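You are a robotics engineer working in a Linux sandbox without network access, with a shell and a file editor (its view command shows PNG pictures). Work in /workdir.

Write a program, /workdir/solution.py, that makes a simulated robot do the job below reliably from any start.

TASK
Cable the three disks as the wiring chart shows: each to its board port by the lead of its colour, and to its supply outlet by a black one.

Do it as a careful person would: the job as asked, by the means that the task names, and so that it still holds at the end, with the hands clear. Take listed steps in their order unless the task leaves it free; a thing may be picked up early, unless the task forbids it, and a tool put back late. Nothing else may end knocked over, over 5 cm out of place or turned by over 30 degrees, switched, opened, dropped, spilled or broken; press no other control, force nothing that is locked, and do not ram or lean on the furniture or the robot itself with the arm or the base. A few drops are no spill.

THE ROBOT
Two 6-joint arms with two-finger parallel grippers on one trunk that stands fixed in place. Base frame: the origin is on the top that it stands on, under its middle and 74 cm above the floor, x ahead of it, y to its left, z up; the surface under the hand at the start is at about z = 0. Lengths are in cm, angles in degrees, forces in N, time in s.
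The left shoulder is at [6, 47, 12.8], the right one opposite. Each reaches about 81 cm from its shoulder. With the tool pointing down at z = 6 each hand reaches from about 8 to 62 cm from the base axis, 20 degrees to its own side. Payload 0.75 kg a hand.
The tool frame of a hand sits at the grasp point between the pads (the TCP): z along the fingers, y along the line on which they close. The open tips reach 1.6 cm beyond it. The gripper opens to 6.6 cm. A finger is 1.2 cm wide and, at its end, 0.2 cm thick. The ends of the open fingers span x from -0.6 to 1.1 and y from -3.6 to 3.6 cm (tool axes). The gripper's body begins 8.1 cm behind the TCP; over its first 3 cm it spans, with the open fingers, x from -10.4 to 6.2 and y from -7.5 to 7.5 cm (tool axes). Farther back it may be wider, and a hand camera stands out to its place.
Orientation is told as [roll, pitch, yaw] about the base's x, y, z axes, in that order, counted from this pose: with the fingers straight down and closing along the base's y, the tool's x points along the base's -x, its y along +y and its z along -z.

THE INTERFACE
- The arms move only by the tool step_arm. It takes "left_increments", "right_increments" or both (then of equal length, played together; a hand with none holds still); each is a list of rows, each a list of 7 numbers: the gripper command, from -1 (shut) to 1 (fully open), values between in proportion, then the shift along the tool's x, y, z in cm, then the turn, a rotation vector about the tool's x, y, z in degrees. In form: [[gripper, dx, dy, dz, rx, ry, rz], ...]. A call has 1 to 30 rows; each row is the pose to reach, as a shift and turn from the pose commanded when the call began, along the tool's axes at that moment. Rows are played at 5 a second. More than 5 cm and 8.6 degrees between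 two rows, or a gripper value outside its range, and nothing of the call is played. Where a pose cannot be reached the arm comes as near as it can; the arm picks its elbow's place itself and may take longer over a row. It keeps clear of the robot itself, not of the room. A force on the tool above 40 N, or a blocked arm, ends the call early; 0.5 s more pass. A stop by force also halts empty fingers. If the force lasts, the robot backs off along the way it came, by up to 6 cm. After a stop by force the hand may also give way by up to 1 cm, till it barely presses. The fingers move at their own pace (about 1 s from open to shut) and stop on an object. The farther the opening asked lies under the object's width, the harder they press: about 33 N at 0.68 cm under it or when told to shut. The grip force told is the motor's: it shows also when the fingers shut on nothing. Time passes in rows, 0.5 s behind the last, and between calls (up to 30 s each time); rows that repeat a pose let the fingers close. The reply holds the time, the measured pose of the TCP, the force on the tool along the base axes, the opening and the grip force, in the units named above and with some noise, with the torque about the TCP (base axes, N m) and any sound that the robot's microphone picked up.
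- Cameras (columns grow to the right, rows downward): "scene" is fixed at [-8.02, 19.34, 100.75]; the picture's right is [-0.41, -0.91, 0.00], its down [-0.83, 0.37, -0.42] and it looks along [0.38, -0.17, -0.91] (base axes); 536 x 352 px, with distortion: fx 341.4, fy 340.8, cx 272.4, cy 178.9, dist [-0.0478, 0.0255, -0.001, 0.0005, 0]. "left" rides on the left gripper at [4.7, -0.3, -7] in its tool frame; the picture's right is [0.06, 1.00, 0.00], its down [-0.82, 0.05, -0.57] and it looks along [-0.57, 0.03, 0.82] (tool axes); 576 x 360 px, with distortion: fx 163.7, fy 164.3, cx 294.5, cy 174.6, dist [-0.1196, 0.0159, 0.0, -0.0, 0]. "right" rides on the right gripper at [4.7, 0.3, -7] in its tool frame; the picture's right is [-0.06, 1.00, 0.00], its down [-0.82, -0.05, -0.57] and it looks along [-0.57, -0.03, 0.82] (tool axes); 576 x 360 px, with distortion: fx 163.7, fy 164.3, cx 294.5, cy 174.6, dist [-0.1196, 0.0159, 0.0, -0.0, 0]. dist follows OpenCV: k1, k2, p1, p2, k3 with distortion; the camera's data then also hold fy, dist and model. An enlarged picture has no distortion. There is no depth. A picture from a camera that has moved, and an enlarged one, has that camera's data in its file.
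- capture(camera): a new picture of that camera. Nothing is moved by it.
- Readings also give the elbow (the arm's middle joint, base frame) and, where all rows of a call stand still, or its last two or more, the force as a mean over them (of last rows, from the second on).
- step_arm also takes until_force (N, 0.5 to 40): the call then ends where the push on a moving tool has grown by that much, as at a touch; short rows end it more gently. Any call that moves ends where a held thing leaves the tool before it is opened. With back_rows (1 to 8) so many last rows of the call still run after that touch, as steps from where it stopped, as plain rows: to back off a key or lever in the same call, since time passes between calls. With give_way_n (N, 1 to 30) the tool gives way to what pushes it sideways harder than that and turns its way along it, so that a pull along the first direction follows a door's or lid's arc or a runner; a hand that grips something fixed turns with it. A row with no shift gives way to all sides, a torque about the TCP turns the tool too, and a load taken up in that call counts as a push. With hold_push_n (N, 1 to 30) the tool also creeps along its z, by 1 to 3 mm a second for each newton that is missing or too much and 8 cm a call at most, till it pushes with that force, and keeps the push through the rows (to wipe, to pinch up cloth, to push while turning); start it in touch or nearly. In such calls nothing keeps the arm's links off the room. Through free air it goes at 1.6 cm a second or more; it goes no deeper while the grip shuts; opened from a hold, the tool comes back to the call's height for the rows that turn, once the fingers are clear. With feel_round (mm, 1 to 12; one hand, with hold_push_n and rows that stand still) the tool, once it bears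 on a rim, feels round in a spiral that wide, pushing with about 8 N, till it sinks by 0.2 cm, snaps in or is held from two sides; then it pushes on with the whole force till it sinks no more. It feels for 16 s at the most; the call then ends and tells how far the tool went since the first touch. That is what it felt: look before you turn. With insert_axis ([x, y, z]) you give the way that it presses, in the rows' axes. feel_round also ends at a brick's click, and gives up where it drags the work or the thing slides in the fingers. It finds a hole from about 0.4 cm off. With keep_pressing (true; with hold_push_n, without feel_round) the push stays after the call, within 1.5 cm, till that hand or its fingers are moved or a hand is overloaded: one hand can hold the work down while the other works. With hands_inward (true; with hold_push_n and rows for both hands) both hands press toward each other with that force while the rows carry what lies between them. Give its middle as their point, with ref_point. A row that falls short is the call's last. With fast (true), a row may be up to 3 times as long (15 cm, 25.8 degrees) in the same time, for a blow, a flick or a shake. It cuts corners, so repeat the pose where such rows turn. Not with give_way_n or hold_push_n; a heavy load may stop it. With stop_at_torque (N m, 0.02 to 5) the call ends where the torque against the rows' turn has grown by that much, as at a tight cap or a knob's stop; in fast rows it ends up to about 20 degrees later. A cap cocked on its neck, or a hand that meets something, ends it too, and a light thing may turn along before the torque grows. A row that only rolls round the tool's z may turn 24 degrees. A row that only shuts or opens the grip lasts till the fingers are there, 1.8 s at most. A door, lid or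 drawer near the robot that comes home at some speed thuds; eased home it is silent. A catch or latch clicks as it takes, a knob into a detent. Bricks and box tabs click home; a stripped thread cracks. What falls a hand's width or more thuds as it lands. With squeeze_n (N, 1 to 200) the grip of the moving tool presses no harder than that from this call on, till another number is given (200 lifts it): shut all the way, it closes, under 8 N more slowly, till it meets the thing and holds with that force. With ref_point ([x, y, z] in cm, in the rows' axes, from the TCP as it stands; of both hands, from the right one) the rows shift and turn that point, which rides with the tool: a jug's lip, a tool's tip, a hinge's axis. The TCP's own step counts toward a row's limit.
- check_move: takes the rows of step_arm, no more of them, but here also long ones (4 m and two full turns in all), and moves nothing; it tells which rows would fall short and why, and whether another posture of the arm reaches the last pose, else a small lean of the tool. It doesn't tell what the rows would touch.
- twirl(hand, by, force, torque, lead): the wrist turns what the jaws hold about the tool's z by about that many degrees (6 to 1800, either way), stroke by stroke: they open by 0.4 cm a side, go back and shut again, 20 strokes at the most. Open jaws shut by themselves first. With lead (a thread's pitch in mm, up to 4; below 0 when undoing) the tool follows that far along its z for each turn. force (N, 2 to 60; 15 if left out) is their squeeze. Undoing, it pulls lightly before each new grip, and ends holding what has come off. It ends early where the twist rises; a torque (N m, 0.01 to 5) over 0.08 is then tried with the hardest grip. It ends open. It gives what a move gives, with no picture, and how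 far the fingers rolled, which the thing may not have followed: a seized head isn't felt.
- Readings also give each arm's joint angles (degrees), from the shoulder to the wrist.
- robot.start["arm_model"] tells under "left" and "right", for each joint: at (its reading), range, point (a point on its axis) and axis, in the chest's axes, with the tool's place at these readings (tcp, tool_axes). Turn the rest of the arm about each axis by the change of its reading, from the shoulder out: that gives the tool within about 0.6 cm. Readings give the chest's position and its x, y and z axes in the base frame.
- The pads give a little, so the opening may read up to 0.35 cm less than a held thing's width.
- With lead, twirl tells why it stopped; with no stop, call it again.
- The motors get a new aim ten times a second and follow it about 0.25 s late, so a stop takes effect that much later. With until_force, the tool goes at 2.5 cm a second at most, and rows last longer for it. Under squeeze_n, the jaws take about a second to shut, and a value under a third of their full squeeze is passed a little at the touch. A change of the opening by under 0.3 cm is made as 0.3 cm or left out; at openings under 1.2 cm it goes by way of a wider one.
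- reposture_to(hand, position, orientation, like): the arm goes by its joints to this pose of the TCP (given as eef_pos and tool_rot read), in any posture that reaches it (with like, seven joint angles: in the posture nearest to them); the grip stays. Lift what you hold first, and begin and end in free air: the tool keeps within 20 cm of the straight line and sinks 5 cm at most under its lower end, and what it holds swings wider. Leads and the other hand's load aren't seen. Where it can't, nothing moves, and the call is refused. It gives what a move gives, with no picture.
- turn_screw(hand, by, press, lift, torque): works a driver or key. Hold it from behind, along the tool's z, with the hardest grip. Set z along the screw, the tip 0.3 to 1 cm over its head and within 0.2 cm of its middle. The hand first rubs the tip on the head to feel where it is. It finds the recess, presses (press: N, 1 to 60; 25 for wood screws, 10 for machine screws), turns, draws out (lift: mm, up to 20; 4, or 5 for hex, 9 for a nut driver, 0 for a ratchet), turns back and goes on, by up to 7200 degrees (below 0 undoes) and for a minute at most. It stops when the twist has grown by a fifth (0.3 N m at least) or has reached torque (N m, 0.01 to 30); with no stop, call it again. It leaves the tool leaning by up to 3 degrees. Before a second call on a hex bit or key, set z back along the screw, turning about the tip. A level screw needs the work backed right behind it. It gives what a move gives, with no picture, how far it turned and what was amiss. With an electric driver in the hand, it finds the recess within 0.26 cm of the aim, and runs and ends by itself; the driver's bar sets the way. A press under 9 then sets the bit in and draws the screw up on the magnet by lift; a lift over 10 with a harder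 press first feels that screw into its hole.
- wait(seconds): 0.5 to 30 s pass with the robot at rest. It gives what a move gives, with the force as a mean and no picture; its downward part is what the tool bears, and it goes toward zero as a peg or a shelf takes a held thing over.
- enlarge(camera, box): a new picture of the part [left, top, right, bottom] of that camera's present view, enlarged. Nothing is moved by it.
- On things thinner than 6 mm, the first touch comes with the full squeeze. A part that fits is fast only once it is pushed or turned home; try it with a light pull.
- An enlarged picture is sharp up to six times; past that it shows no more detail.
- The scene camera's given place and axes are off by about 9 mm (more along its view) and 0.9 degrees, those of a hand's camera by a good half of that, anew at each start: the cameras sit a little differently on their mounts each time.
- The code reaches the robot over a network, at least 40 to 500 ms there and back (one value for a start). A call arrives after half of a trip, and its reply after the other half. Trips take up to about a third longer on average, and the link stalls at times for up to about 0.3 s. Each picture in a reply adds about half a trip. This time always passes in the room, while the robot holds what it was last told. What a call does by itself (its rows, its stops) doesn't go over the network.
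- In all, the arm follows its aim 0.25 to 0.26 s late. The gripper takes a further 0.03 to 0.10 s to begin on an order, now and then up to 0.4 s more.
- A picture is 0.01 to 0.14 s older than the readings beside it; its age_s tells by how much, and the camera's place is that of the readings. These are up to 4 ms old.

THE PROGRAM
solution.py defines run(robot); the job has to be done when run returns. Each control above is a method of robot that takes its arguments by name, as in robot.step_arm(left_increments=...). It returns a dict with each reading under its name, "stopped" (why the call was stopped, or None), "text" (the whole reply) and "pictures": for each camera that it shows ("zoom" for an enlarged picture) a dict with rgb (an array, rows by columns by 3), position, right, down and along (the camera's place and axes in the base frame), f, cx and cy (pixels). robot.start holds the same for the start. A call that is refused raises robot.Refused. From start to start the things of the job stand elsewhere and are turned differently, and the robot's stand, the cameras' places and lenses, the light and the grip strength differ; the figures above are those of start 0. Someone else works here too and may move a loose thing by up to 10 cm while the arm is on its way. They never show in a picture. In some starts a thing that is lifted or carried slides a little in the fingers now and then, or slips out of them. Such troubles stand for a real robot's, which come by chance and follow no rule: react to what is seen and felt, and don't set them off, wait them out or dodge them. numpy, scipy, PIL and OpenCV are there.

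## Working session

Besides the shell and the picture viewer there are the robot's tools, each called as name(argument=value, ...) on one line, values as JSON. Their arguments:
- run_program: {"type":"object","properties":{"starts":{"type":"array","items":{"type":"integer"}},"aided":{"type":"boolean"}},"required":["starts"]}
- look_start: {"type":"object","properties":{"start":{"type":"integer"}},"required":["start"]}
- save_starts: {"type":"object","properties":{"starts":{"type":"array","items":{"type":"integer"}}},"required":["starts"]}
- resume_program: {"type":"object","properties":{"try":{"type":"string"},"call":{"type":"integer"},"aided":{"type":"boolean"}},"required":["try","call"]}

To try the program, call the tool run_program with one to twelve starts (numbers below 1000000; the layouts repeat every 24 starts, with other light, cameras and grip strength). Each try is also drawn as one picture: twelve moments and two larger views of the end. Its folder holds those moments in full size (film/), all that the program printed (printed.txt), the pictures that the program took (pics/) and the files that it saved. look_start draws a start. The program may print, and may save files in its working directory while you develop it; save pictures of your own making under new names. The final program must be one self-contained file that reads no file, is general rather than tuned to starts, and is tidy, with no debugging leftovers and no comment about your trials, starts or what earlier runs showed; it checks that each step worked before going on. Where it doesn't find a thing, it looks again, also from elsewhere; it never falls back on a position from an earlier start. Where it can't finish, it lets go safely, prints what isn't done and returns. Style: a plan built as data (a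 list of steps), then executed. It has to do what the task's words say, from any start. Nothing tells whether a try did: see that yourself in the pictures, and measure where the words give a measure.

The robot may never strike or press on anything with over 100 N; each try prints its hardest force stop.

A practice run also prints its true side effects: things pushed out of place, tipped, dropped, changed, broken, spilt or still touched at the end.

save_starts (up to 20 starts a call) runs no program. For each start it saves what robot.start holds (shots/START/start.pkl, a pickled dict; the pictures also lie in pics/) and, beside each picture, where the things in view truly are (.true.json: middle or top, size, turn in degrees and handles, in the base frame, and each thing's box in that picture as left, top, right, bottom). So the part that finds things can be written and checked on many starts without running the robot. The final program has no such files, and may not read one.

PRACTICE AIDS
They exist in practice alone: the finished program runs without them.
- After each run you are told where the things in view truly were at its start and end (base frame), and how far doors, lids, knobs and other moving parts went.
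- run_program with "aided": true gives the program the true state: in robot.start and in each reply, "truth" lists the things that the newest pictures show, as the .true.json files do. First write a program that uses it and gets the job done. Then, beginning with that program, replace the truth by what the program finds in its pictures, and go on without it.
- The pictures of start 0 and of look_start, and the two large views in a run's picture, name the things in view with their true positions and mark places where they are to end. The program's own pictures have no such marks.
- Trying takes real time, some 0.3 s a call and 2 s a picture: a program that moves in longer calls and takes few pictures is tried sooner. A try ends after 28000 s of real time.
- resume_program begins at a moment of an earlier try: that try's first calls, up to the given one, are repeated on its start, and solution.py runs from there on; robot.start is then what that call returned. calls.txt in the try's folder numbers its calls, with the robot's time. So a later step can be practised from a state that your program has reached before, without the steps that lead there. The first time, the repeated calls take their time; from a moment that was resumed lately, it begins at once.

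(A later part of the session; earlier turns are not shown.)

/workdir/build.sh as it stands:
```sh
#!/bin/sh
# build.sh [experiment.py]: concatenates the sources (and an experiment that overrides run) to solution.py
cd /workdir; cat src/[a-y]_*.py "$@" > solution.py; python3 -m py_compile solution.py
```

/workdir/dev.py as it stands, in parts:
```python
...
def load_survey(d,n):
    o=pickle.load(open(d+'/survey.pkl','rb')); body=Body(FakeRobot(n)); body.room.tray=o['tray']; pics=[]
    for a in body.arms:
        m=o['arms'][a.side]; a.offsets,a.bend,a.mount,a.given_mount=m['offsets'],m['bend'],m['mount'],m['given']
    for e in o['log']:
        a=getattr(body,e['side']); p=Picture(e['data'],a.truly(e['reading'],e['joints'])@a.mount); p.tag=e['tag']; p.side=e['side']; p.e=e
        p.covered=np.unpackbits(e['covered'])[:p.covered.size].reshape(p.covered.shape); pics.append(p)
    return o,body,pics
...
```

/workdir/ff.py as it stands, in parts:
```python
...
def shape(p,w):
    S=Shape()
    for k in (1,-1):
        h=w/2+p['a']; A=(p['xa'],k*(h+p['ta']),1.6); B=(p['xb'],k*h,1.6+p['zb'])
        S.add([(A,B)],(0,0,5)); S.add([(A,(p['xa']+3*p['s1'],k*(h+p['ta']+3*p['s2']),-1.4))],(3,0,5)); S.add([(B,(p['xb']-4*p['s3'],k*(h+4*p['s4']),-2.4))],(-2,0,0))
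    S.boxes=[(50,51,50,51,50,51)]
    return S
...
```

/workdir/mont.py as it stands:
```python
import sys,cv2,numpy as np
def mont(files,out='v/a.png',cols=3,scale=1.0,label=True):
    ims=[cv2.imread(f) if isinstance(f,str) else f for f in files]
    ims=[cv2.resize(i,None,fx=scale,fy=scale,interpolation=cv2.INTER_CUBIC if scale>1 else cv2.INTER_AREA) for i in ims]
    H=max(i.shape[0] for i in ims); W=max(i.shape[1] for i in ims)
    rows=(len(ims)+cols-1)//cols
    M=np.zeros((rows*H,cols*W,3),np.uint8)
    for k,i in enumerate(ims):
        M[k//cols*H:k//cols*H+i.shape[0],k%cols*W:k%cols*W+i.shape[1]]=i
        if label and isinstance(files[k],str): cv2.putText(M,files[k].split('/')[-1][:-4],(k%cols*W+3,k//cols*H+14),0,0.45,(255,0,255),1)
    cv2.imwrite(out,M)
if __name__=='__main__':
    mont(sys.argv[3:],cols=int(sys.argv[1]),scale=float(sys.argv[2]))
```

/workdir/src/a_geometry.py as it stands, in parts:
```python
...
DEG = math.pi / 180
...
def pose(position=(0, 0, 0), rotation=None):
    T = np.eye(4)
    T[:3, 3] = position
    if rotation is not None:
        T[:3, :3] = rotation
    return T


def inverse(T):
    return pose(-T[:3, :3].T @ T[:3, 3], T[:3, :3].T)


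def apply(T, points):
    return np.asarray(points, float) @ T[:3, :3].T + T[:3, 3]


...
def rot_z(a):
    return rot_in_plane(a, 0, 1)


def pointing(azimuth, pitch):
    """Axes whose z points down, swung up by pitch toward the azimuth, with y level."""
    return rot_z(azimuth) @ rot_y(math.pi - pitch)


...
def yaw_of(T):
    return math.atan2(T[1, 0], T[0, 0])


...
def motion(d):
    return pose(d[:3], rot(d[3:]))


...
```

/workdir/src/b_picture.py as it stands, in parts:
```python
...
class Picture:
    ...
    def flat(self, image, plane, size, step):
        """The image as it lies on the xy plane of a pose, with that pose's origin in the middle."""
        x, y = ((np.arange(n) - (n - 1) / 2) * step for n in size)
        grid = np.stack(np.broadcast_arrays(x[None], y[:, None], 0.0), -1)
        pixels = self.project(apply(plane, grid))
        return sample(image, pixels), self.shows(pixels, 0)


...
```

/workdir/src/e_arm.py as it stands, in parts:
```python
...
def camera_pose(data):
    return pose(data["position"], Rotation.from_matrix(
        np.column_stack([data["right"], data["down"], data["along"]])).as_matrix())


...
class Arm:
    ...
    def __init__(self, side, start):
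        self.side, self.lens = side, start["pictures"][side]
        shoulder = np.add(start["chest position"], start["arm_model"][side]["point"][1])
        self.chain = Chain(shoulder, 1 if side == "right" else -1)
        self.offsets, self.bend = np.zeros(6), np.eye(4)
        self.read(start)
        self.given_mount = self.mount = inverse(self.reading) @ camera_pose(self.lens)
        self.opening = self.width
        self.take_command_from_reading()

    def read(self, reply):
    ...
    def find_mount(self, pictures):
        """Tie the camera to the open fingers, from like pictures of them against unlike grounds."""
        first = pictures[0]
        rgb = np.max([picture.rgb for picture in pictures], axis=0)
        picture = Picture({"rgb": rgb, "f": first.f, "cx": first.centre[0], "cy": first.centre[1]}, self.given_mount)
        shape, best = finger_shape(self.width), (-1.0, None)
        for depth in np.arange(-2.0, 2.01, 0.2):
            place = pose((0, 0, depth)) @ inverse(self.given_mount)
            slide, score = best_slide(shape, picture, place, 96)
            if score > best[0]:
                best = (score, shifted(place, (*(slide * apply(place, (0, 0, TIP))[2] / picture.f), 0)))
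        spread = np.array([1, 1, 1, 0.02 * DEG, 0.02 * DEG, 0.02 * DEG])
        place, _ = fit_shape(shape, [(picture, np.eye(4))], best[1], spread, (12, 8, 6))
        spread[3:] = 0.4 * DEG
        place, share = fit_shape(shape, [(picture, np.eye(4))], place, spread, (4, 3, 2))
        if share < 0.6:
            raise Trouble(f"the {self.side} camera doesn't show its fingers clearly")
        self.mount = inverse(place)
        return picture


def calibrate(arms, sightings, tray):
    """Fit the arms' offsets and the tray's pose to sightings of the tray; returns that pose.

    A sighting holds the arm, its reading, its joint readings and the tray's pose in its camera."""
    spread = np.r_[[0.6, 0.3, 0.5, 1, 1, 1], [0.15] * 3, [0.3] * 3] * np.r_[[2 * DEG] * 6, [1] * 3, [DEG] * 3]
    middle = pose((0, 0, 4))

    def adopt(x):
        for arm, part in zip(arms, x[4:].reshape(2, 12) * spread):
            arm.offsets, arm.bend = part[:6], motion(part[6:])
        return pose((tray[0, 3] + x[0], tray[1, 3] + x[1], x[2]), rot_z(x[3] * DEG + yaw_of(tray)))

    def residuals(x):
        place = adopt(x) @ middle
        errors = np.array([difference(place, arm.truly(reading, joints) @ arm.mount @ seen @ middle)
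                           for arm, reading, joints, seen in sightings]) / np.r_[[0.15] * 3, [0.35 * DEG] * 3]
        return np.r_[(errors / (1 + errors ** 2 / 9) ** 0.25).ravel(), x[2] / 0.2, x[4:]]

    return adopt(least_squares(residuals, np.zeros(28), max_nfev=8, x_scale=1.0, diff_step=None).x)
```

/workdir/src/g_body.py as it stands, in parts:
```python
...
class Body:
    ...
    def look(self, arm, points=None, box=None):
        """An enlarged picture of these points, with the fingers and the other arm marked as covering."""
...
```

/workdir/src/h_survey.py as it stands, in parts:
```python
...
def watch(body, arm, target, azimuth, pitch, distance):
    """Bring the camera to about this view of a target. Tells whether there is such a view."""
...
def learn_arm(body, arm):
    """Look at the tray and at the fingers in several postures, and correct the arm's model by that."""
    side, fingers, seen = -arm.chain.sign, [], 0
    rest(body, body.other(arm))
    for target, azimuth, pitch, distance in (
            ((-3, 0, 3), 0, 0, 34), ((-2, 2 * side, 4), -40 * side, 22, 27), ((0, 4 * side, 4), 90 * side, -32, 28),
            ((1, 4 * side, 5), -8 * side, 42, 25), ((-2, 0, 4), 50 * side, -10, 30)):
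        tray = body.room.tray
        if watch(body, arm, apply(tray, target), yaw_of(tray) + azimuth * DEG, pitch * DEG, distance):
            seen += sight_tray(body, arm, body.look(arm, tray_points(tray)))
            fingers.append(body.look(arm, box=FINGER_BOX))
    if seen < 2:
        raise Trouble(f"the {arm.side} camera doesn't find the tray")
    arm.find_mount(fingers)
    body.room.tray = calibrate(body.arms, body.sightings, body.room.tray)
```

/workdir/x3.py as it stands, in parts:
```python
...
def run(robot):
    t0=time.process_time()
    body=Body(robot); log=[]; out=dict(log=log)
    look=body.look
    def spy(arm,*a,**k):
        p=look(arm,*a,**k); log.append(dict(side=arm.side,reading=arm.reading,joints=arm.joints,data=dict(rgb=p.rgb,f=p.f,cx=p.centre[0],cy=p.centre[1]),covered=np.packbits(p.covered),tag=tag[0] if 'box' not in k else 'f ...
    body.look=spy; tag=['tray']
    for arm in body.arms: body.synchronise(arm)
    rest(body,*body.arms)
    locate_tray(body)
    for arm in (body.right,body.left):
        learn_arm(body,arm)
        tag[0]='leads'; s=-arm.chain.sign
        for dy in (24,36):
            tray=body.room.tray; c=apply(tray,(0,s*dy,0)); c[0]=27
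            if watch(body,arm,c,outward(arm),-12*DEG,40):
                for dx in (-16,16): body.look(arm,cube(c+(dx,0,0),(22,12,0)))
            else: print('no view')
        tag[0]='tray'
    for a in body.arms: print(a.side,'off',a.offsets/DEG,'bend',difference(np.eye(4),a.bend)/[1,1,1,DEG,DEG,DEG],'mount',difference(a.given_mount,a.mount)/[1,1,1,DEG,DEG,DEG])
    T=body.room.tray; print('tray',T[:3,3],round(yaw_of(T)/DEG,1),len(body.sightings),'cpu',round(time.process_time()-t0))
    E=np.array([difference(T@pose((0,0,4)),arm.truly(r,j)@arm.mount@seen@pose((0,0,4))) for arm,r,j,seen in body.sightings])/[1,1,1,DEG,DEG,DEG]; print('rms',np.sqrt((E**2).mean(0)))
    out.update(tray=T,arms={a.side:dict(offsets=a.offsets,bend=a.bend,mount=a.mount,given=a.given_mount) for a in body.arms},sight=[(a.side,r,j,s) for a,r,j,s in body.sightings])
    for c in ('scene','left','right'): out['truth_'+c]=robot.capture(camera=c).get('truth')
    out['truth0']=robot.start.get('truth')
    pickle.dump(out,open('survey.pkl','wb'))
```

View /workdir/v/a.png

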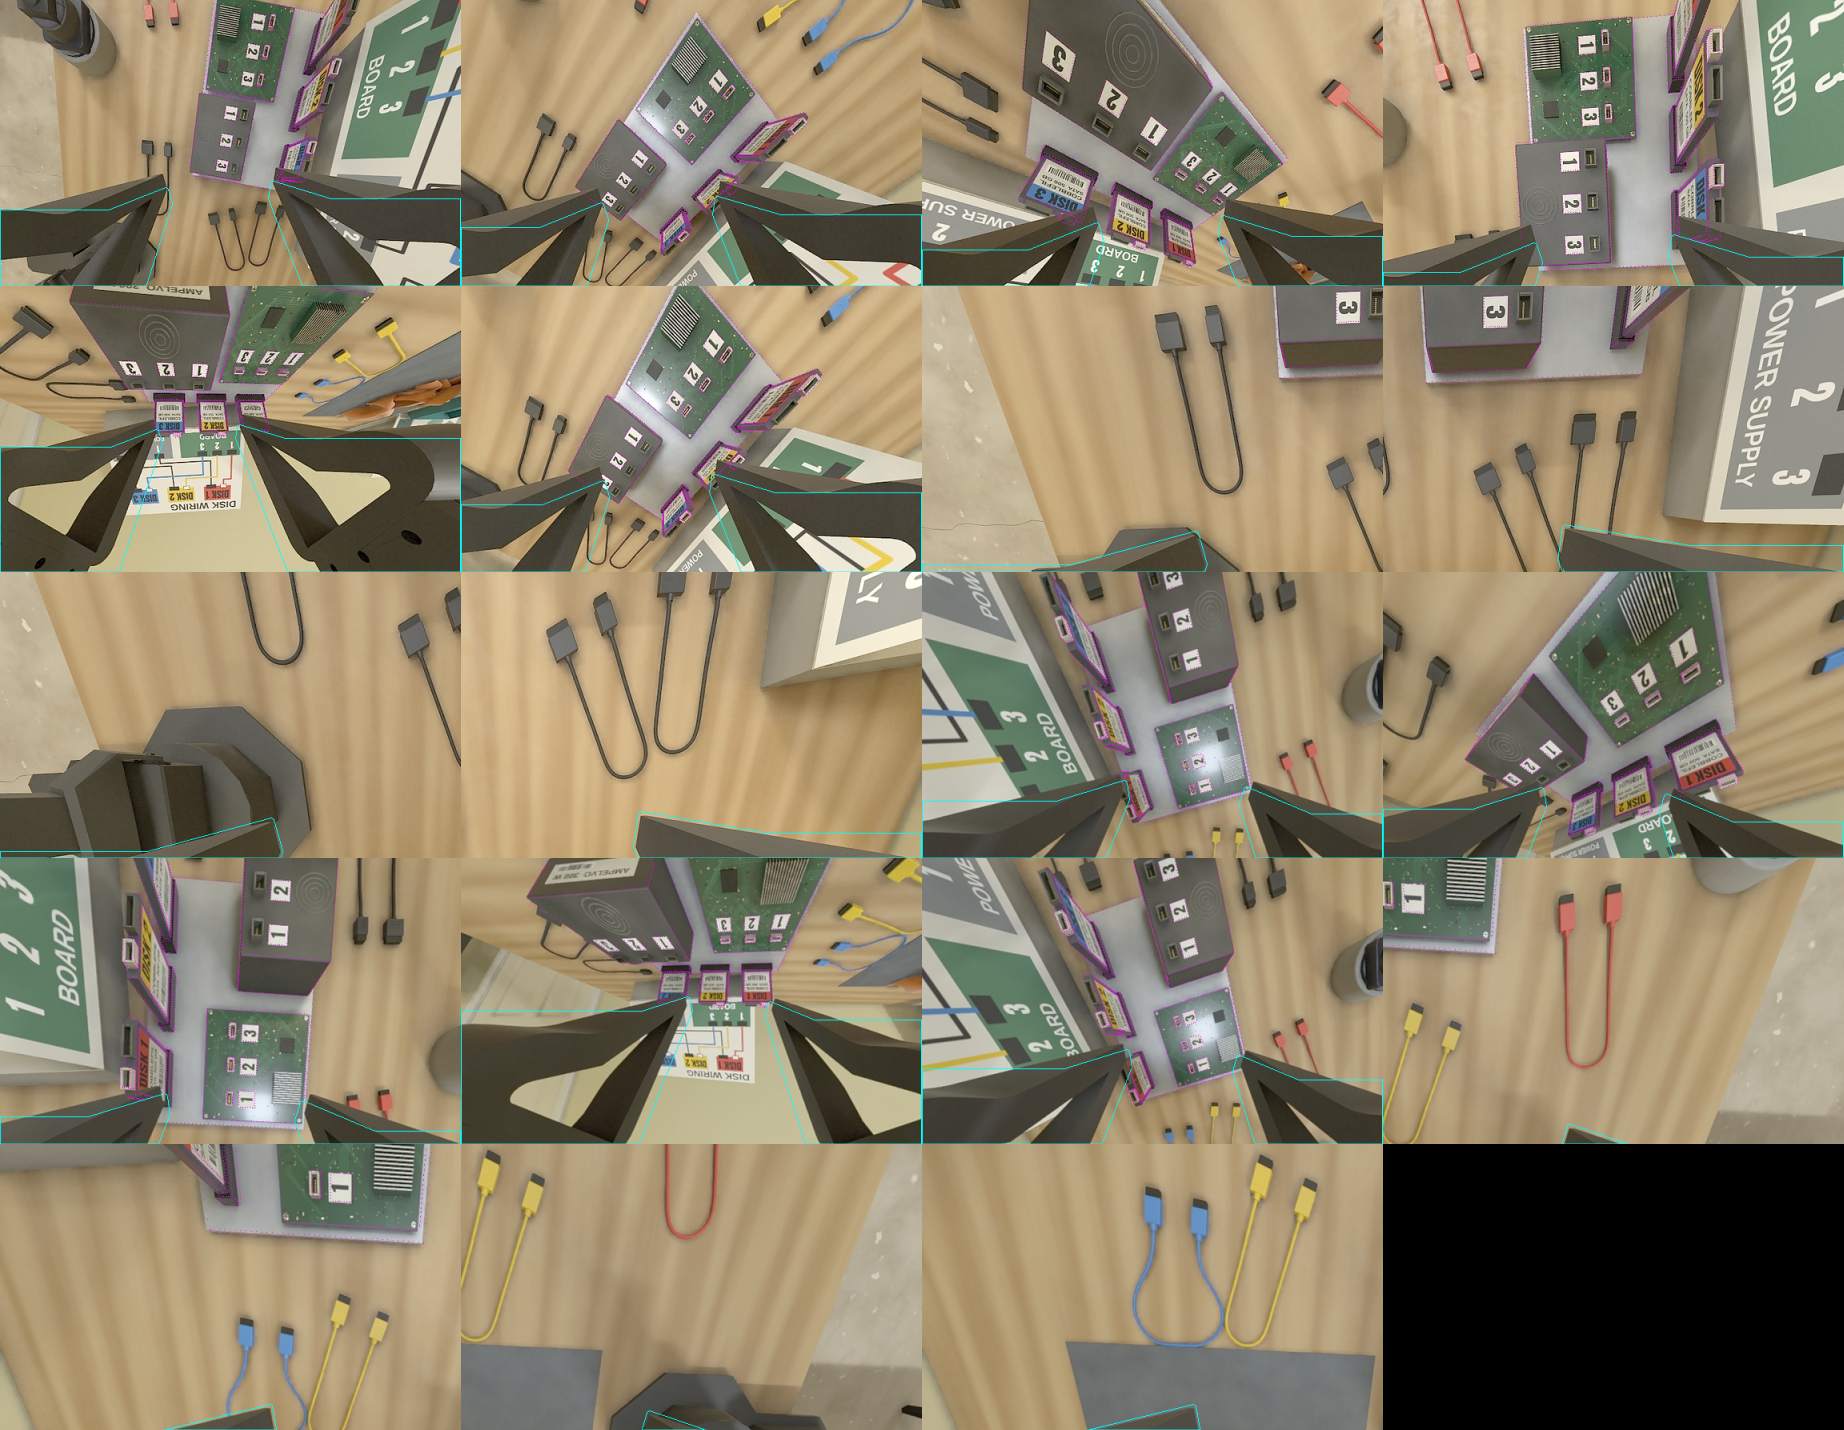

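```bash
cd /workdir && python3 - <<'EOF'
s=open('x3.py').read()
s=s.replace("        tag[0]='tray'\n","""        tag[0]='chart'; c=apply(tray,(24,0,20))
        if watch(body,arm,c,yaw_of(tray)-s*20*DEG,48*DEG,40): body.look(arm,apply(tray,[(x,y,z) for x,z in ((14,6),(34,35)) for y in (-25,25)]))
        tag[0]='tray'
""")
s=s.replace("    for a in body.arms: print(a.side,'off'","    for a in body.arms: 0 and print(a.side,'off'").replace("; print('rms'","; print('rms'")
open('x3.py','w').write(s)
s=open('src/e_arm.py').read()
s=s.replace("arm.offsets, arm.bend = part[:6], motion(part[6:])","arm.offsets, arm.bend = part[:6], FINGERS @ motion(part[6:])").replace("self.offsets, self.bend = np.zeros(6), np.eye(4)","self.offsets, self.bend = np.zeros(6), FINGERS")
s=s.replace("SIGHT = ","FINGERS = pose((0.3, 0, 0.1))  # the hand's frame, on the fingers' middle line, in the tool frame\nSIGHT = ",1)
s=s.replace("self.given_mount = self.mount = inverse(self.reading) @ camera_pose(self.lens)","self.given_mount = inverse(self.reading) @ camera_pose(self.lens)\n        self.mount = inverse(FINGERS) @ self.given_mount")
s=s.replace("place = pose((0, 0, depth)) @ inverse(self.given_mount)","place = pose((0, 0, depth)) @ inverse(self.given_mount) @ FINGERS")
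s=s.replace(", x_scale=1.0, diff_step=None","")
open('src/e_arm.py','w').write(s)
s=open('src/h_survey.py').read()
s=s.replace("((-3, 0, 3), 0, 0, 34),","((-3, 0, 3), -20 * side, 12, 32),").replace("((-2, 2 * side, 4), -40 * side, 22, 27)","((-2, 2 * side, 4), -55 * side, 28, 28)").replace("((0, 4 * side, 4), 90 * side, -32, 28)","((0, 1 * side, 4), 90 * side, -32, 32)")
open('src/h_survey.py','w').write(s)
EOF
./build.sh x3.py
```

```text
(no output)
```

run_program(starts=[5,8,9,10,11,12,16,17,21,14], aided=true)

```text
start 5: the program ran to its end; ended at 103 s after 58 calls; force stops 0; side effects: none; picture: runs/017_start5/film.png
truly, at the start (base frame, cm): red data lead middle [-5.4, 18.4, 0.2]; red data plug middle [-2.2, 9.4, 0.4], turned 124.0 degrees; red data plug middle [1.8, 12.1, 0.4], turned 124.0 degrees; black power lead middle [-1.9, -29.0, 0.3]; black power plug middle [0.9, -19.9, 0.4], turned -121.0 degrees; yellow data lead middle [23.4, 28.5, 0.2]; yellow data plug middle [20.5, 19.8, 0.4], turned 95.0 degrees; yellow data plug middle [25.3, 19.1, 0.4], turned 81.0 degrees; black power lead middle [20.5, -39.4, 0.3]; black power plug middle [19.8, -29.9, 0.4], turned -100.0 degrees; black power plug middle [24.5, -30.8, 0.6], turned -100.0 degrees; blue data lead middle [31.5, 27.1, 0.2]; blue data plug middle [29.8, 17.7, 0.4], turned 94.0 degrees; blue data plug middle [34.6, 18.1, 0.4], turned 94.0 degrees; black power lead middle [33.1, -36.6, 0.3]; black power plug middle [32.1, -27.2, 0.4], turned -98.0 degrees
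truly, at the end (base frame, cm): red data lead middle [-5.4, 18.4, 0.2]; red data plug middle [-2.2, 9.4, 0.4], turned 124.0 degrees; red data plug middle [1.8, 12.1, 0.4], turned 124.0 degrees; black power lead middle [-1.9, -29.0, 0.3]; black power plug middle [0.9, -19.9, 0.4], turned -121.0 degrees; yellow data lead middle [23.4, 28.5, 0.2]; yellow data plug middle [20.5, 19.8, 0.4], turned 95.0 degrees; yellow data plug middle [25.3, 19.1, 0.4], turned 81.0 degrees; black power lead middle [20.5, -39.4, 0.3]; black power plug middle [19.8, -29.9, 0.4], turned -100.0 degrees; black power plug middle [24.5, -30.8, 0.6], turned -100.0 degrees; blue data lead middle [31.5, 27.1, 0.2]; blue data plug middle [29.8, 17.7, 0.4], turned 94.0 degrees; blue data plug middle [34.6, 18.1, 0.4], turned 94.0 degrees; black power lead middle [33.1, -36.6, 0.3]; black power plug middle [32.1, -27.2, 0.4], turned -98.0 degrees
tray [23.01 -6.41  0.08] 5.2 11 cpu 8
rms [0.04 0.04 0.05 0.14 0.12 0.07]

start 8: the program ran to its end; ended at 116 s after 58 calls; force stops 0; side effects: none; picture: runs/017_start8/film.png
truly, at the start (base frame, cm): red data lead middle [15.0, 24.7, 0.2]; red data plug middle [16.6, 15.3, 0.4], turned 114.0 degrees; red data plug middle [21.0, 17.3, 0.4], turned 114.0 degrees; black power lead middle [21.8, -39.5, 0.3]; black power plug middle [18.9, -30.4, 0.4], turned -87.0 degrees; black power plug middle [23.7, -30.2, 0.6], turned -87.0 degrees; yellow data lead middle [32.3, 27.1, 0.2]; yellow data plug middle [31.2, 17.6, 0.4], turned 98.0 degrees; yellow data plug middle [35.9, 18.3, 0.4], turned 98.0 degrees; black power lead middle [35.3, -36.0, 0.3]; black power plug middle [31.4, -27.5, 0.4], turned 104.0 degrees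; black power plug middle [36.0, -26.4, 0.6], turned 71.0 degrees; blue data lead middle [57.7, 19.0, 0.2]; blue data plug middle [51.0, 12.2, 0.4], turned 60.0 degrees; blue data plug middle [55.2, 9.9, 0.4], turned 60.0 degrees; black power lead middle [43.1, -42.8, 0.3]
truly, at the end (base frame, cm): red data lead middle [15.0, 24.7, 0.2]; red data plug middle [16.6, 15.3, 0.4], turned 114.0 degrees; red data plug middle [21.0, 17.3, 0.4], turned 114.0 degrees; black power lead middle [21.8, -39.5, 0.3]; black power plug middle [18.9, -30.4, 0.4], turned -87.0 degrees; black power plug middle [23.7, -30.2, 0.6], turned -87.0 degrees; yellow data lead middle [32.3, 27.1, 0.2]; yellow data plug middle [31.2, 17.6, 0.4], turned 98.0 degrees; yellow data plug middle [35.9, 18.3, 0.4], turned 98.0 degrees; black power lead middle [35.3, -36.0, 0.3]; black power plug middle [31.4, -27.5, 0.4], turned 104.0 degrees; black power plug middle [36.0, -26.4, 0.6], turned 71.0 degrees; blue data lead middle [57.7, 19.0, 0.2]; blue data plug middle [51.0, 12.2, 0.4], turned 60.0 degrees; blue data plug middle [55.2, 9.9, 0.4], turned 60.0 degrees; black power lead middle [43.1, -42.8, 0.3]
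tray [27.61 -5.89 -0.02] 1.1 11 cpu 8
rms [0.05 0.02 0.04 0.08 0.15 0.06]

start 9: the program ran to its end; ended at 107 s after 58 calls; force stops 0; side effects: none; picture: runs/017_start9/film.png
truly, at the start (base frame, cm): red data lead middle [11.5, 28.4, 0.2]; red data plug middle [11.8, 18.9, 0.4], turned 107.0 degrees; red data plug middle [16.4, 20.2, 0.4], turned 107.0 degrees; black power lead middle [5.4, -18.1, 0.3]; black power plug middle [5.7, -8.6, 0.4], turned -106.0 degrees; black power plug middle [10.3, -9.9, 0.6], turned -107.0 degrees; yellow data lead middle [29.2, 30.2, 0.4]; yellow data plug middle [23.5, 22.1, 0.4], turned 168.0 degrees; yellow data plug middle [28.5, 21.0, 0.4], turned 104.0 degrees; black power lead middle [25.3, -33.0, 0.3]; black power plug middle [25.8, -23.5, 0.4], turned -108.0 degrees; black power plug middle [30.4, -25.0, 0.6], turned -108.0 degrees; blue data lead middle [36.4, 31.3, 0.3]; blue data plug middle [39.8, 22.4, 0.4], turned 130.0 degrees; blue data plug middle [43.9, 25.1, 0.4], turned 171.0 degrees; black power lead middle [37.2, -33.9, 0.3]
truly, at the end (base frame, cm): red data lead middle [11.5, 28.4, 0.2]; black power lead middle [5.4, -18.1, 0.3]; black power plug middle [5.7, -8.6, 0.4], turned -106.0 degrees; black power plug middle [10.3, -9.9, 0.6], turned -107.0 degrees; yellow data lead middle [29.2, 30.2, 0.4]; yellow data plug middle [23.5, 22.1, 0.4], turned 168.0 degrees; yellow data plug middle [28.5, 21.0, 0.4], turned 104.0 degrees; black power lead middle [25.3, -33.0, 0.3]; black power plug middle [25.8, -23.5, 0.4], turned -108.0 degrees; black power plug middle [30.4, -25.0, 0.6], turned -108.0 degrees; blue data lead middle [36.4, 31.3, 0.3]; blue data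 plug middle [39.8, 22.4, 0.4], turned 130.0 degrees; blue data plug middle [43.9, 25.1, 0.4], turned 171.0 degrees; black power lead middle [37.2, -33.9, 0.3]; black power plug middle [38.3, -24.5, 0.4], turned -111.0 degrees; black power plug middle [42.8, -26.2, 0.6], turned -111.0 degrees
tray [29.4  -0.8   0.14] 7.3 11 cpu 8
rms [0.04 0.06 0.04 0.19 0.12 0.12]

start 10: the program ran to its end; ended at 114 s after 58 calls; force stops 0; side effects: none; picture: runs/017_start10/film.png
truly, at the start (base frame, cm): red data lead middle [24.5, 26.9, 0.3]; red data plug middle [17.6, 20.3, 0.4], turned 15.0 degrees; red data plug middle [21.7, 17.8, 0.4], turned 55.0 degrees; black power lead middle [10.0, -28.9, 0.3]; black power plug middle [10.1, -19.4, 0.4], turned -105.0 degrees; black power plug middle [14.7, -20.6, 0.6], turned -105.0 degrees; yellow data lead middle [30.1, 27.0, 0.3]; yellow data plug middle [29.5, 17.5, 0.4], turned 106.0 degrees; yellow data plug middle [34.2, 18.5, 0.4], turned 139.0 degrees; black power lead middle [25.4, -36.7, 0.3]; black power plug middle [23.7, -27.3, 0.4], turned -95.0 degrees; black power plug middle [28.5, -27.7, 0.6], turned -95.0 degrees; blue data lead middle [48.8, 19.5, 0.2]; blue data plug middle [49.4, 10.0, 0.4], turned 108.0 degrees; blue data plug middle [53.9, 11.5, 0.4], turned 108.0 degrees; black power lead middle [44.3, -42.5, 0.3]
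truly, at the end (base frame, cm): red data lead middle [24.5, 26.9, 0.3]; red data plug middle [17.6, 20.3, 0.4], turned 15.0 degrees; red data plug middle [21.7, 17.8, 0.4], turned 55.0 degrees; black power lead middle [10.0, -28.9, 0.3]; black power plug middle [10.1, -19.4, 0.4], turned -105.0 degrees; black power plug middle [14.7, -20.6, 0.6], turned -105.0 degrees; yellow data lead middle [30.1, 27.0, 0.3]; yellow data plug middle [29.5, 17.5, 0.4], turned 106.0 degrees; yellow data plug middle [34.2, 18.5, 0.4], turned 139.0 degrees; black power lead middle [25.4, -36.7, 0.3]; black power plug middle [23.7, -27.3, 0.4], turned -95.0 degrees; black power plug middle [28.5, -27.7, 0.6], turned -95.0 degrees; blue data lead middle [48.8, 19.5, 0.2]; blue data plug middle [49.4, 10.0, 0.4], turned 108.0 degrees; blue data plug middle [53.9, 11.5, 0.4], turned 108.0 degrees; black power lead middle [44.3, -42.5, 0.3]
tray [32.59 -4.7   0.03] -0.8 11 cpu 8
rms [0.02 0.03 0.03 0.12 0.12 0.09]

start 11: the program ran to its end; ended at 114 s after 58 calls; force stops 0; side effects: none; picture: runs/017_start11/film.png
truly, at the start (base frame, cm): red data lead middle [20.1, 29.8, 0.2]; red data plug middle [20.4, 20.3, 0.4], turned 107.0 degrees; red data plug middle [25.0, 21.7, 0.4], turned 106.0 degrees; black power lead middle [23.6, -34.5, 0.3]; black power plug middle [20.1, -25.7, 0.4], turned -83.0 degrees; black power plug middle [24.9, -25.1, 0.6], turned -83.0 degrees; yellow data lead middle [34.7, 33.0, 0.4]; yellow data plug middle [30.7, 23.8, 0.4], turned -34.0 degrees; yellow data plug middle [35.6, 24.0, 0.4], turned 67.0 degrees; black power lead middle [33.1, -33.6, 0.3]; black power plug middle [30.4, -24.5, 0.4], turned -88.0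 degrees; black power plug middle [35.2, -24.4, 0.6], turned -88.0 degrees; blue data lead middle [40.4, 33.1, 0.4]; blue data plug middle [39.7, 24.3, 0.4], turned 103.0 degrees; blue data plug middle [44.2, 23.8, 0.4], turned -85.0 degrees; black power lead middle [48.2, -30.0, 0.3]
truly, at the end (base frame, cm): red data lead middle [20.1, 29.8, 0.2]; red data plug middle [25.0, 21.7, 0.4], turned 106.0 degrees; black power lead middle [23.6, -34.5, 0.3]; black power plug middle [20.1, -25.7, 0.4], turned -83.0 degrees; black power plug middle [24.9, -25.1, 0.6], turned -83.0 degrees; yellow data lead middle [34.7, 33.0, 0.4]; yellow data plug middle [30.7, 23.8, 0.4], turned -34.0 degrees; yellow data plug middle [35.6, 24.0, 0.4], turned 67.0 degrees; black power lead middle [33.1, -33.6, 0.3]; black power plug middle [30.4, -24.5, 0.4], turned -88.0 degrees; black power plug middle [35.2, -24.4, 0.6], turned -88.0 degrees; blue data lead middle [40.4, 33.1, 0.4]; blue data plug middle [39.7, 24.3, 0.4], turned 103.0 degrees; blue data plug middle [44.2, 23.8, 0.4], turned -85.0 degrees; black power lead middle [48.2, -30.0, 0.3]; black power plug middle [40.7, -24.1, 0.4], turned -53.0 degrees
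tray [28.49 -0.32  0.06] -1.1 11 cpu 8
rms [0.05 0.06 0.03 0.18 0.15 0.11]

start 12: the program ran to its end; ended at 115 s after 58 calls; force stops 0; side effects: none; picture: runs/017_start12/film.png
truly, at the start (base frame, cm): red data lead middle [25.9, 27.8, 0.4]; red data plug middle [22.2, 18.8, 0.4], turned -58.0 degrees; red data plug middle [26.8, 18.6, 0.4], turned 91.0 degrees; black power lead middle [22.3, -40.2, 0.3]; black power plug middle [23.0, -30.7, 0.4], turned -109.0 degrees; black power plug middle [27.6, -32.3, 0.6], turned -109.0 degrees; yellow data lead middle [31.9, 27.8, 0.4]; yellow data plug middle [31.7, 18.7, 0.4], turned 105.0 degrees; yellow data plug middle [36.5, 19.1, 0.4], turned 143.0 degrees; black power lead middle [32.8, -36.8, 0.3]; black power plug middle [30.6, -27.6, 0.4], turned -90.0 degrees; black power plug middle [35.0, -27.6, 0.6], turned -95.0 degrees; blue data lead middle [41.1, 23.7, 0.2]; blue data plug middle [41.6, 14.2, 0.4], turned 108.0 degrees; blue data plug middle [46.2, 15.7, 0.4], turned 108.0 degrees; black power lead middle [39.8, -38.5, 0.4]
truly, at the end (base frame, cm): red data lead middle [25.9, 27.8, 0.4]; red data plug middle [22.2, 18.8, 0.4], turned -58.0 degrees; red data plug middle [26.8, 18.6, 0.4], turned 91.0 degrees; black power lead middle [22.3, -40.2, 0.3]; black power plug middle [23.0, -30.7, 0.4], turned -109.0 degrees; black power plug middle [27.6, -32.3, 0.6], turned -109.0 degrees; yellow data lead middle [31.9, 27.8, 0.4]; yellow data plug middle [31.7, 18.7, 0.4], turned 105.0 degrees; yellow data plug middle [36.5, 19.1, 0.4], turned 143.0 degrees; black power lead middle [32.8, -36.8, 0.3]; black power plug middle [30.6, -27.6, 0.4], turned -90.0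 degrees; black power plug middle [35.0, -27.6, 0.6], turned -95.0 degrees; blue data lead middle [41.1, 23.7, 0.2]; blue data plug middle [41.6, 14.2, 0.4], turned 108.0 degrees; black power lead middle [39.8, -38.5, 0.4]; black power plug middle [42.5, -29.4, 0.4], turned -152.0 degrees
tray [33.52 -6.96  0.09] 4.5 11 cpu 8
rms [0.02 0.04 0.05 0.15 0.14 0.08]

start 16: the program ran to its end; ended at 116 s after 58 calls; force stops 0; side effects: none; picture: runs/017_start16/film.png
truly, at the start (base frame, cm): red data lead middle [14.9, 6.6, 0.2]; red data plug middle [17.1, -2.7, 0.4], turned 118.0 degrees; red data plug middle [21.4, -0.4, 0.4], turned 118.0 degrees; black power lead middle [19.9, -59.4, 0.3]; black power plug middle [21.2, -50.0, 0.4], turned -112.0 degrees; black power plug middle [25.6, -51.8, 0.6], turned -112.0 degrees; yellow data lead middle [36.2, 4.3, 0.2]; yellow data plug middle [31.9, -4.3, 0.4], turned 78.0 degrees; yellow data plug middle [36.6, -5.3, 0.4], turned 78.0 degrees; black power lead middle [33.6, -58.7, 0.3]; black power plug middle [31.5, -49.4, 0.4], turned -92.0 degrees; black power plug middle [36.3, -49.6, 0.6], turned -92.0 degrees; blue data lead middle [53.8, 2.7, 0.2]; blue data plug middle [51.4, -6.5, 0.4], turned 90.0 degrees; blue data plug middle [56.2, -6.5, 0.4], turned 90.0 degrees; black power lead middle [43.1, -60.0, 0.3]
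truly, at the end (base frame, cm): red data lead middle [14.9, 6.6, 0.2]; red data plug middle [17.1, -2.7, 0.4], turned 118.0 degrees; red data plug middle [21.4, -0.4, 0.4], turned 118.0 degrees; black power lead middle [19.9, -59.4, 0.3]; black power plug middle [21.2, -50.0, 0.4], turned -112.0 degrees; black power plug middle [25.6, -51.8, 0.6], turned -112.0 degrees; yellow data lead middle [36.2, 4.3, 0.2]; yellow data plug middle [31.9, -4.3, 0.4], turned 78.0 degrees; yellow data plug middle [36.6, -5.3, 0.4], turned 78.0 degrees; black power lead middle [33.6, -58.7, 0.3]; black power plug middle [31.5, -49.4, 0.4], turned -92.0 degrees; black power plug middle [36.3, -49.6, 0.6], turned -92.0 degrees; blue data lead middle [53.8, 2.7, 0.2]; blue data plug middle [51.4, -6.5, 0.4], turned 90.0 degrees; blue data plug middle [56.2, -6.5, 0.4], turned 90.0 degrees; black power lead middle [43.1, -60.0, 0.3]
tray [ 28.24 -26.62  -0.  ] 7.9 10 cpu 8
rms [0.03 0.03 0.05 0.13 0.25 0.07]

start 17: the program crashed; ended at 2 s after 3 calls; force stops 0; side effects: none; picture: runs/017_start17/film.png
truly, at the start (base frame, cm): red data lead middle [21.9, 23.8, 0.2]; red data plug middle [17.3, 15.4, 0.4], turned 76.0 degrees; red data plug middle [21.9, 14.3, 0.4], turned 76.0 degrees; black power lead middle [21.0, -36.9, 0.3]; black power plug middle [14.8, -29.6, 0.4], turned -64.0 degrees; black power plug middle [19.2, -27.5, 0.6], turned -64.0 degrees; yellow data lead middle [28.9, 24.5, 0.2]; yellow data plug middle [26.6, 15.2, 0.4], turned 91.0 degrees; yellow data plug middle [31.4, 15.3, 0.4], turned 91.0 degrees; black power lead middle [39.6, -39.4, 0.6]; black power plug middle [31.4, -34.7, 0.4], turned -43.0 degrees; black power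 plug middle [34.8, -31.0, 0.6], turned -47.0 degrees; blue data lead middle [42.8, 23.2, 0.2]; blue data plug middle [44.1, 13.7, 0.4], turned 112.0 degrees; blue data plug middle [48.5, 15.6, 0.4], turned 112.0 degrees; black power lead middle [43.6, -39.1, 0.3]
truly, at the end (base frame, cm): red data lead middle [21.9, 23.8, 0.2]; red data plug middle [17.3, 15.4, 0.4], turned 76.0 degrees; red data plug middle [21.9, 14.3, 0.4], turned 76.0 degrees; black power lead middle [21.0, -36.9, 0.3]; black power plug middle [14.8, -29.6, 0.4], turned -64.0 degrees; black power plug middle [19.2, -27.5, 0.6], turned -64.0 degrees; yellow data lead middle [28.9, 24.5, 0.2]; yellow data plug middle [26.6, 15.2, 0.4], turned 91.0 degrees; yellow data plug middle [31.4, 15.3, 0.4], turned 91.0 degrees; black power lead middle [39.6, -39.4, 0.6]; black power plug middle [31.4, -34.7, 0.4], turned -43.0 degrees; black power plug middle [34.8, -31.0, 0.6], turned -47.0 degrees; blue data lead middle [42.8, 23.2, 0.2]; blue data plug middle [44.1, 13.7, 0.4], turned 112.0 degrees; blue data plug middle [48.5, 15.6, 0.4], turned 112.0 degrees; black power lead middle [43.6, -39.1, 0.3]
Traceback (most recent call last):
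  File "solution.py", line 923, in run
    rest(body,*body.arms)
    ~~~~^^^^^^^^^^^^^^^^^
  File "solution.py", line 845, in rest
    body.travel({arm: REST + arm.offsets for arm in arms})
    ~~~~~~~~~~~^^^^^^^^^^^^^^^^^^^^^^^^^^^^^^^^^^^^^^^^^^^
  File "solution.py", line 794, in travel
    self.play(timed(corners, speed), hold=1)
    ~~~~~~~~~^^^^^^^^^^^^^^^^^^^^^^^^^^^^^^^
  File "solution.py", line 779, in play
    reply = self.read(self.robot.step_arm(
                      ~~~~~~~~~~~~~~~~~~~^
Refused: 1.0030303030303034 is not a number from -1 to 1

start 21: the program ran to its end; ended at 108 s after 58 calls; force stops 0; side effects: none; picture: runs/017_start21/film.png
truly, at the start (base frame, cm): red data lead middle [22.3, 28.7, 0.2]; red data plug middle [19.2, 19.6, 0.4], turned 92.0 degrees; red data plug middle [24.0, 20.0, 0.4], turned 77.0 degrees; black power lead middle [23.8, -37.1, 0.3]; black power plug middle [21.2, -28.0, 0.4], turned -89.0 degrees; black power plug middle [26.0, -27.9, 0.6], turned -89.0 degrees; yellow data lead middle [30.3, 24.8, 0.2]; yellow data plug middle [30.0, 15.3, 0.4], turned 103.0 degrees; yellow data plug middle [34.7, 16.4, 0.4], turned 103.0 degrees; black power lead middle [31.4, -40.6, 0.3]; black power plug middle [31.2, -31.1, 0.4], turned -104.0 degrees; black power plug middle [35.9, -32.2, 0.6], turned -104.0 degrees; blue data lead middle [49.0, 13.8, 0.2]; blue data plug middle [42.3, 7.1, 0.4], turned 60.0 degrees; blue data plug middle [46.4, 4.7, 0.4], turned 60.0 degrees; black power lead middle [49.8, -31.5, 0.3]
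truly, at the end (base frame, cm): red data lead middle [22.3, 28.7, 0.2]; red data plug middle [19.2, 19.6, 0.4], turned 92.0 degrees; red data plug middle [24.0, 20.0, 0.4], turned 77.0 degrees; black power lead middle [23.8, -37.1, 0.3]; black power plug middle [21.2, -28.0, 0.4], turned -89.0 degrees; black power plug middle [26.0, -27.9, 0.6], turned -89.0 degrees; yellow data lead middle [30.3, 24.8, 0.2]; yellow data plug middle [30.0, 15.3, 0.4], turned 103.0 degrees; yellow data plug middle [34.7, 16.4, 0.4], turned 103.0 degrees; black power lead middle [31.4, -40.6, 0.3]; black power plug middle [31.2, -31.1, 0.4], turned -104.0 degrees; black power plug middle [35.9, -32.2, 0.6], turned -104.0 degrees; blue data lead middle [49.0, 13.8, 0.2]; blue data plug middle [42.3, 7.1, 0.4], turned 60.0 degrees; blue data plug middle [46.4, 4.7, 0.4], turned 60.0 degrees; black power lead middle [49.8, -31.5, 0.3]
tray [26.35 -6.33 -0.02] 0.8 11 cpu 8
rms [0.03 0.04 0.05 0.08 0.24 0.11]

start 14: the program ran to its end; ended at 119 s after 58 calls; force stops 0; side effects: none; picture: runs/017_start14/film.png
truly, at the start (base frame, cm): red data lead middle [6.2, 25.5, 0.2]; red data plug middle [5.1, 16.0, 0.4], turned 98.0 degrees; red data plug middle [9.9, 16.7, 0.4], turned 98.0 degrees; black power lead middle [9.8, -27.8, 0.3]; black power plug middle [11.3, -18.4, 0.4], turned -114.0 degrees; black power plug middle [15.7, -20.3, 0.6], turned -114.0 degrees; yellow data lead middle [24.1, 30.4, 0.2]; yellow data plug middle [22.1, 21.1, 0.4], turned 93.0 degrees; yellow data plug middle [26.9, 21.3, 0.4], turned 93.0 degrees; black power lead middle [28.2, -36.1, 0.3]; black power plug middle [25.7, -26.9, 0.4], turned -89.0 degrees; black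 power plug middle [30.5, -26.8, 0.6], turned -89.0 degrees; blue data lead middle [36.8, 34.6, 0.2]; blue data plug middle [32.8, 26.5, 0.4], turned 90.0 degrees; blue data plug middle [37.5, 25.9, 0.4], turned 68.0 degrees; black power lead middle [40.8, -31.3, 0.3]
truly, at the end (base frame, cm): red data lead middle [6.2, 25.5, 0.2]; red data plug middle [5.1, 16.0, 0.4], turned 98.0 degrees; red data plug middle [9.9, 16.7, 0.4], turned 98.0 degrees; black power lead middle [9.8, -27.8, 0.3]; black power plug middle [11.3, -18.4, 0.4], turned -114.0 degrees; black power plug middle [15.7, -20.3, 0.6], turned -114.0 degrees; yellow data lead middle [24.1, 30.4, 0.2]; yellow data plug middle [22.1, 21.1, 0.4], turned 93.0 degrees; yellow data plug middle [26.9, 21.3, 0.4], turned 93.0 degrees; black power lead middle [28.2, -36.1, 0.3]; black power plug middle [25.7, -26.9, 0.4], turned -89.0 degrees; black power plug middle [30.5, -26.8, 0.6], turned -89.0 degrees; blue data plug middle [32.8, 26.5, 0.4], turned 90.0 degrees; blue data plug middle [37.5, 25.9, 0.4], turned 68.0 degrees; black power lead middle [40.8, -31.3, 0.3]; black power plug middle [40.3, -21.8, 0.4], turned -101.0 degrees
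tray [28.43  0.17 -0.  ] 3.0 11 cpu 9
rms [0.05 0.06 0.05 0.16 0.13 0.1 ]
```

```bash
cd /workdir && sed -i 's/        self.opening = self.width/        self.opening = OPEN/' src/e_arm.py
python3 - <<'EOF'
from dev import *
ims=[]
for n in (5,8,9,10,11,12,16,21):
    o,body,pics=load_survey(f'runs/017_start{n}',n)
    c=apply(o['tray'],(0,0,0)); c[0]=28; c[2]=0.5
    pl=pose(c,pointing(-90*DEG,0)@rot_z(0)); acc=np.zeros((560,940,3),np.uint8); best=np.zeros((560,940))
    pl=pose(c,np.array([[0,-1,0],[-1,0,0],[0,0,-1.]]).T)
    for p in pics:
        if p.tag in('leads','tray'):
            im,ok=p.flat(p.rgb,pl,(940,640),0.1); 
            if acc.shape[0]!=640: acc=np.zeros((640,940,3),np.uint8); best=np.zeros((640,940))
            x,y=np.meshgrid((np.arange(940)-469.5)*.1,(np.arange(640)-319.5)*.1); P=apply(pl,np.stack([x,y,0*x],-1)); d=p.camera[:3,3]-P; w=d[...,2]/np.linalg.norm(d,axis=2)*(1 if p.tag=='leads' else 0.3)*ok
            m=w>best; acc[m]=im[m]; best[m]=w[m]
    a=((acc[...,::-1]/255.)**0.7*255).astype(np.uint8); cv2.putText(a,str(n),(5,30),0,1,(255,0,255),2); ims.append(a)
mont(ims,cols=3,scale=0.7)
EOF
```

```text
(no output)
```

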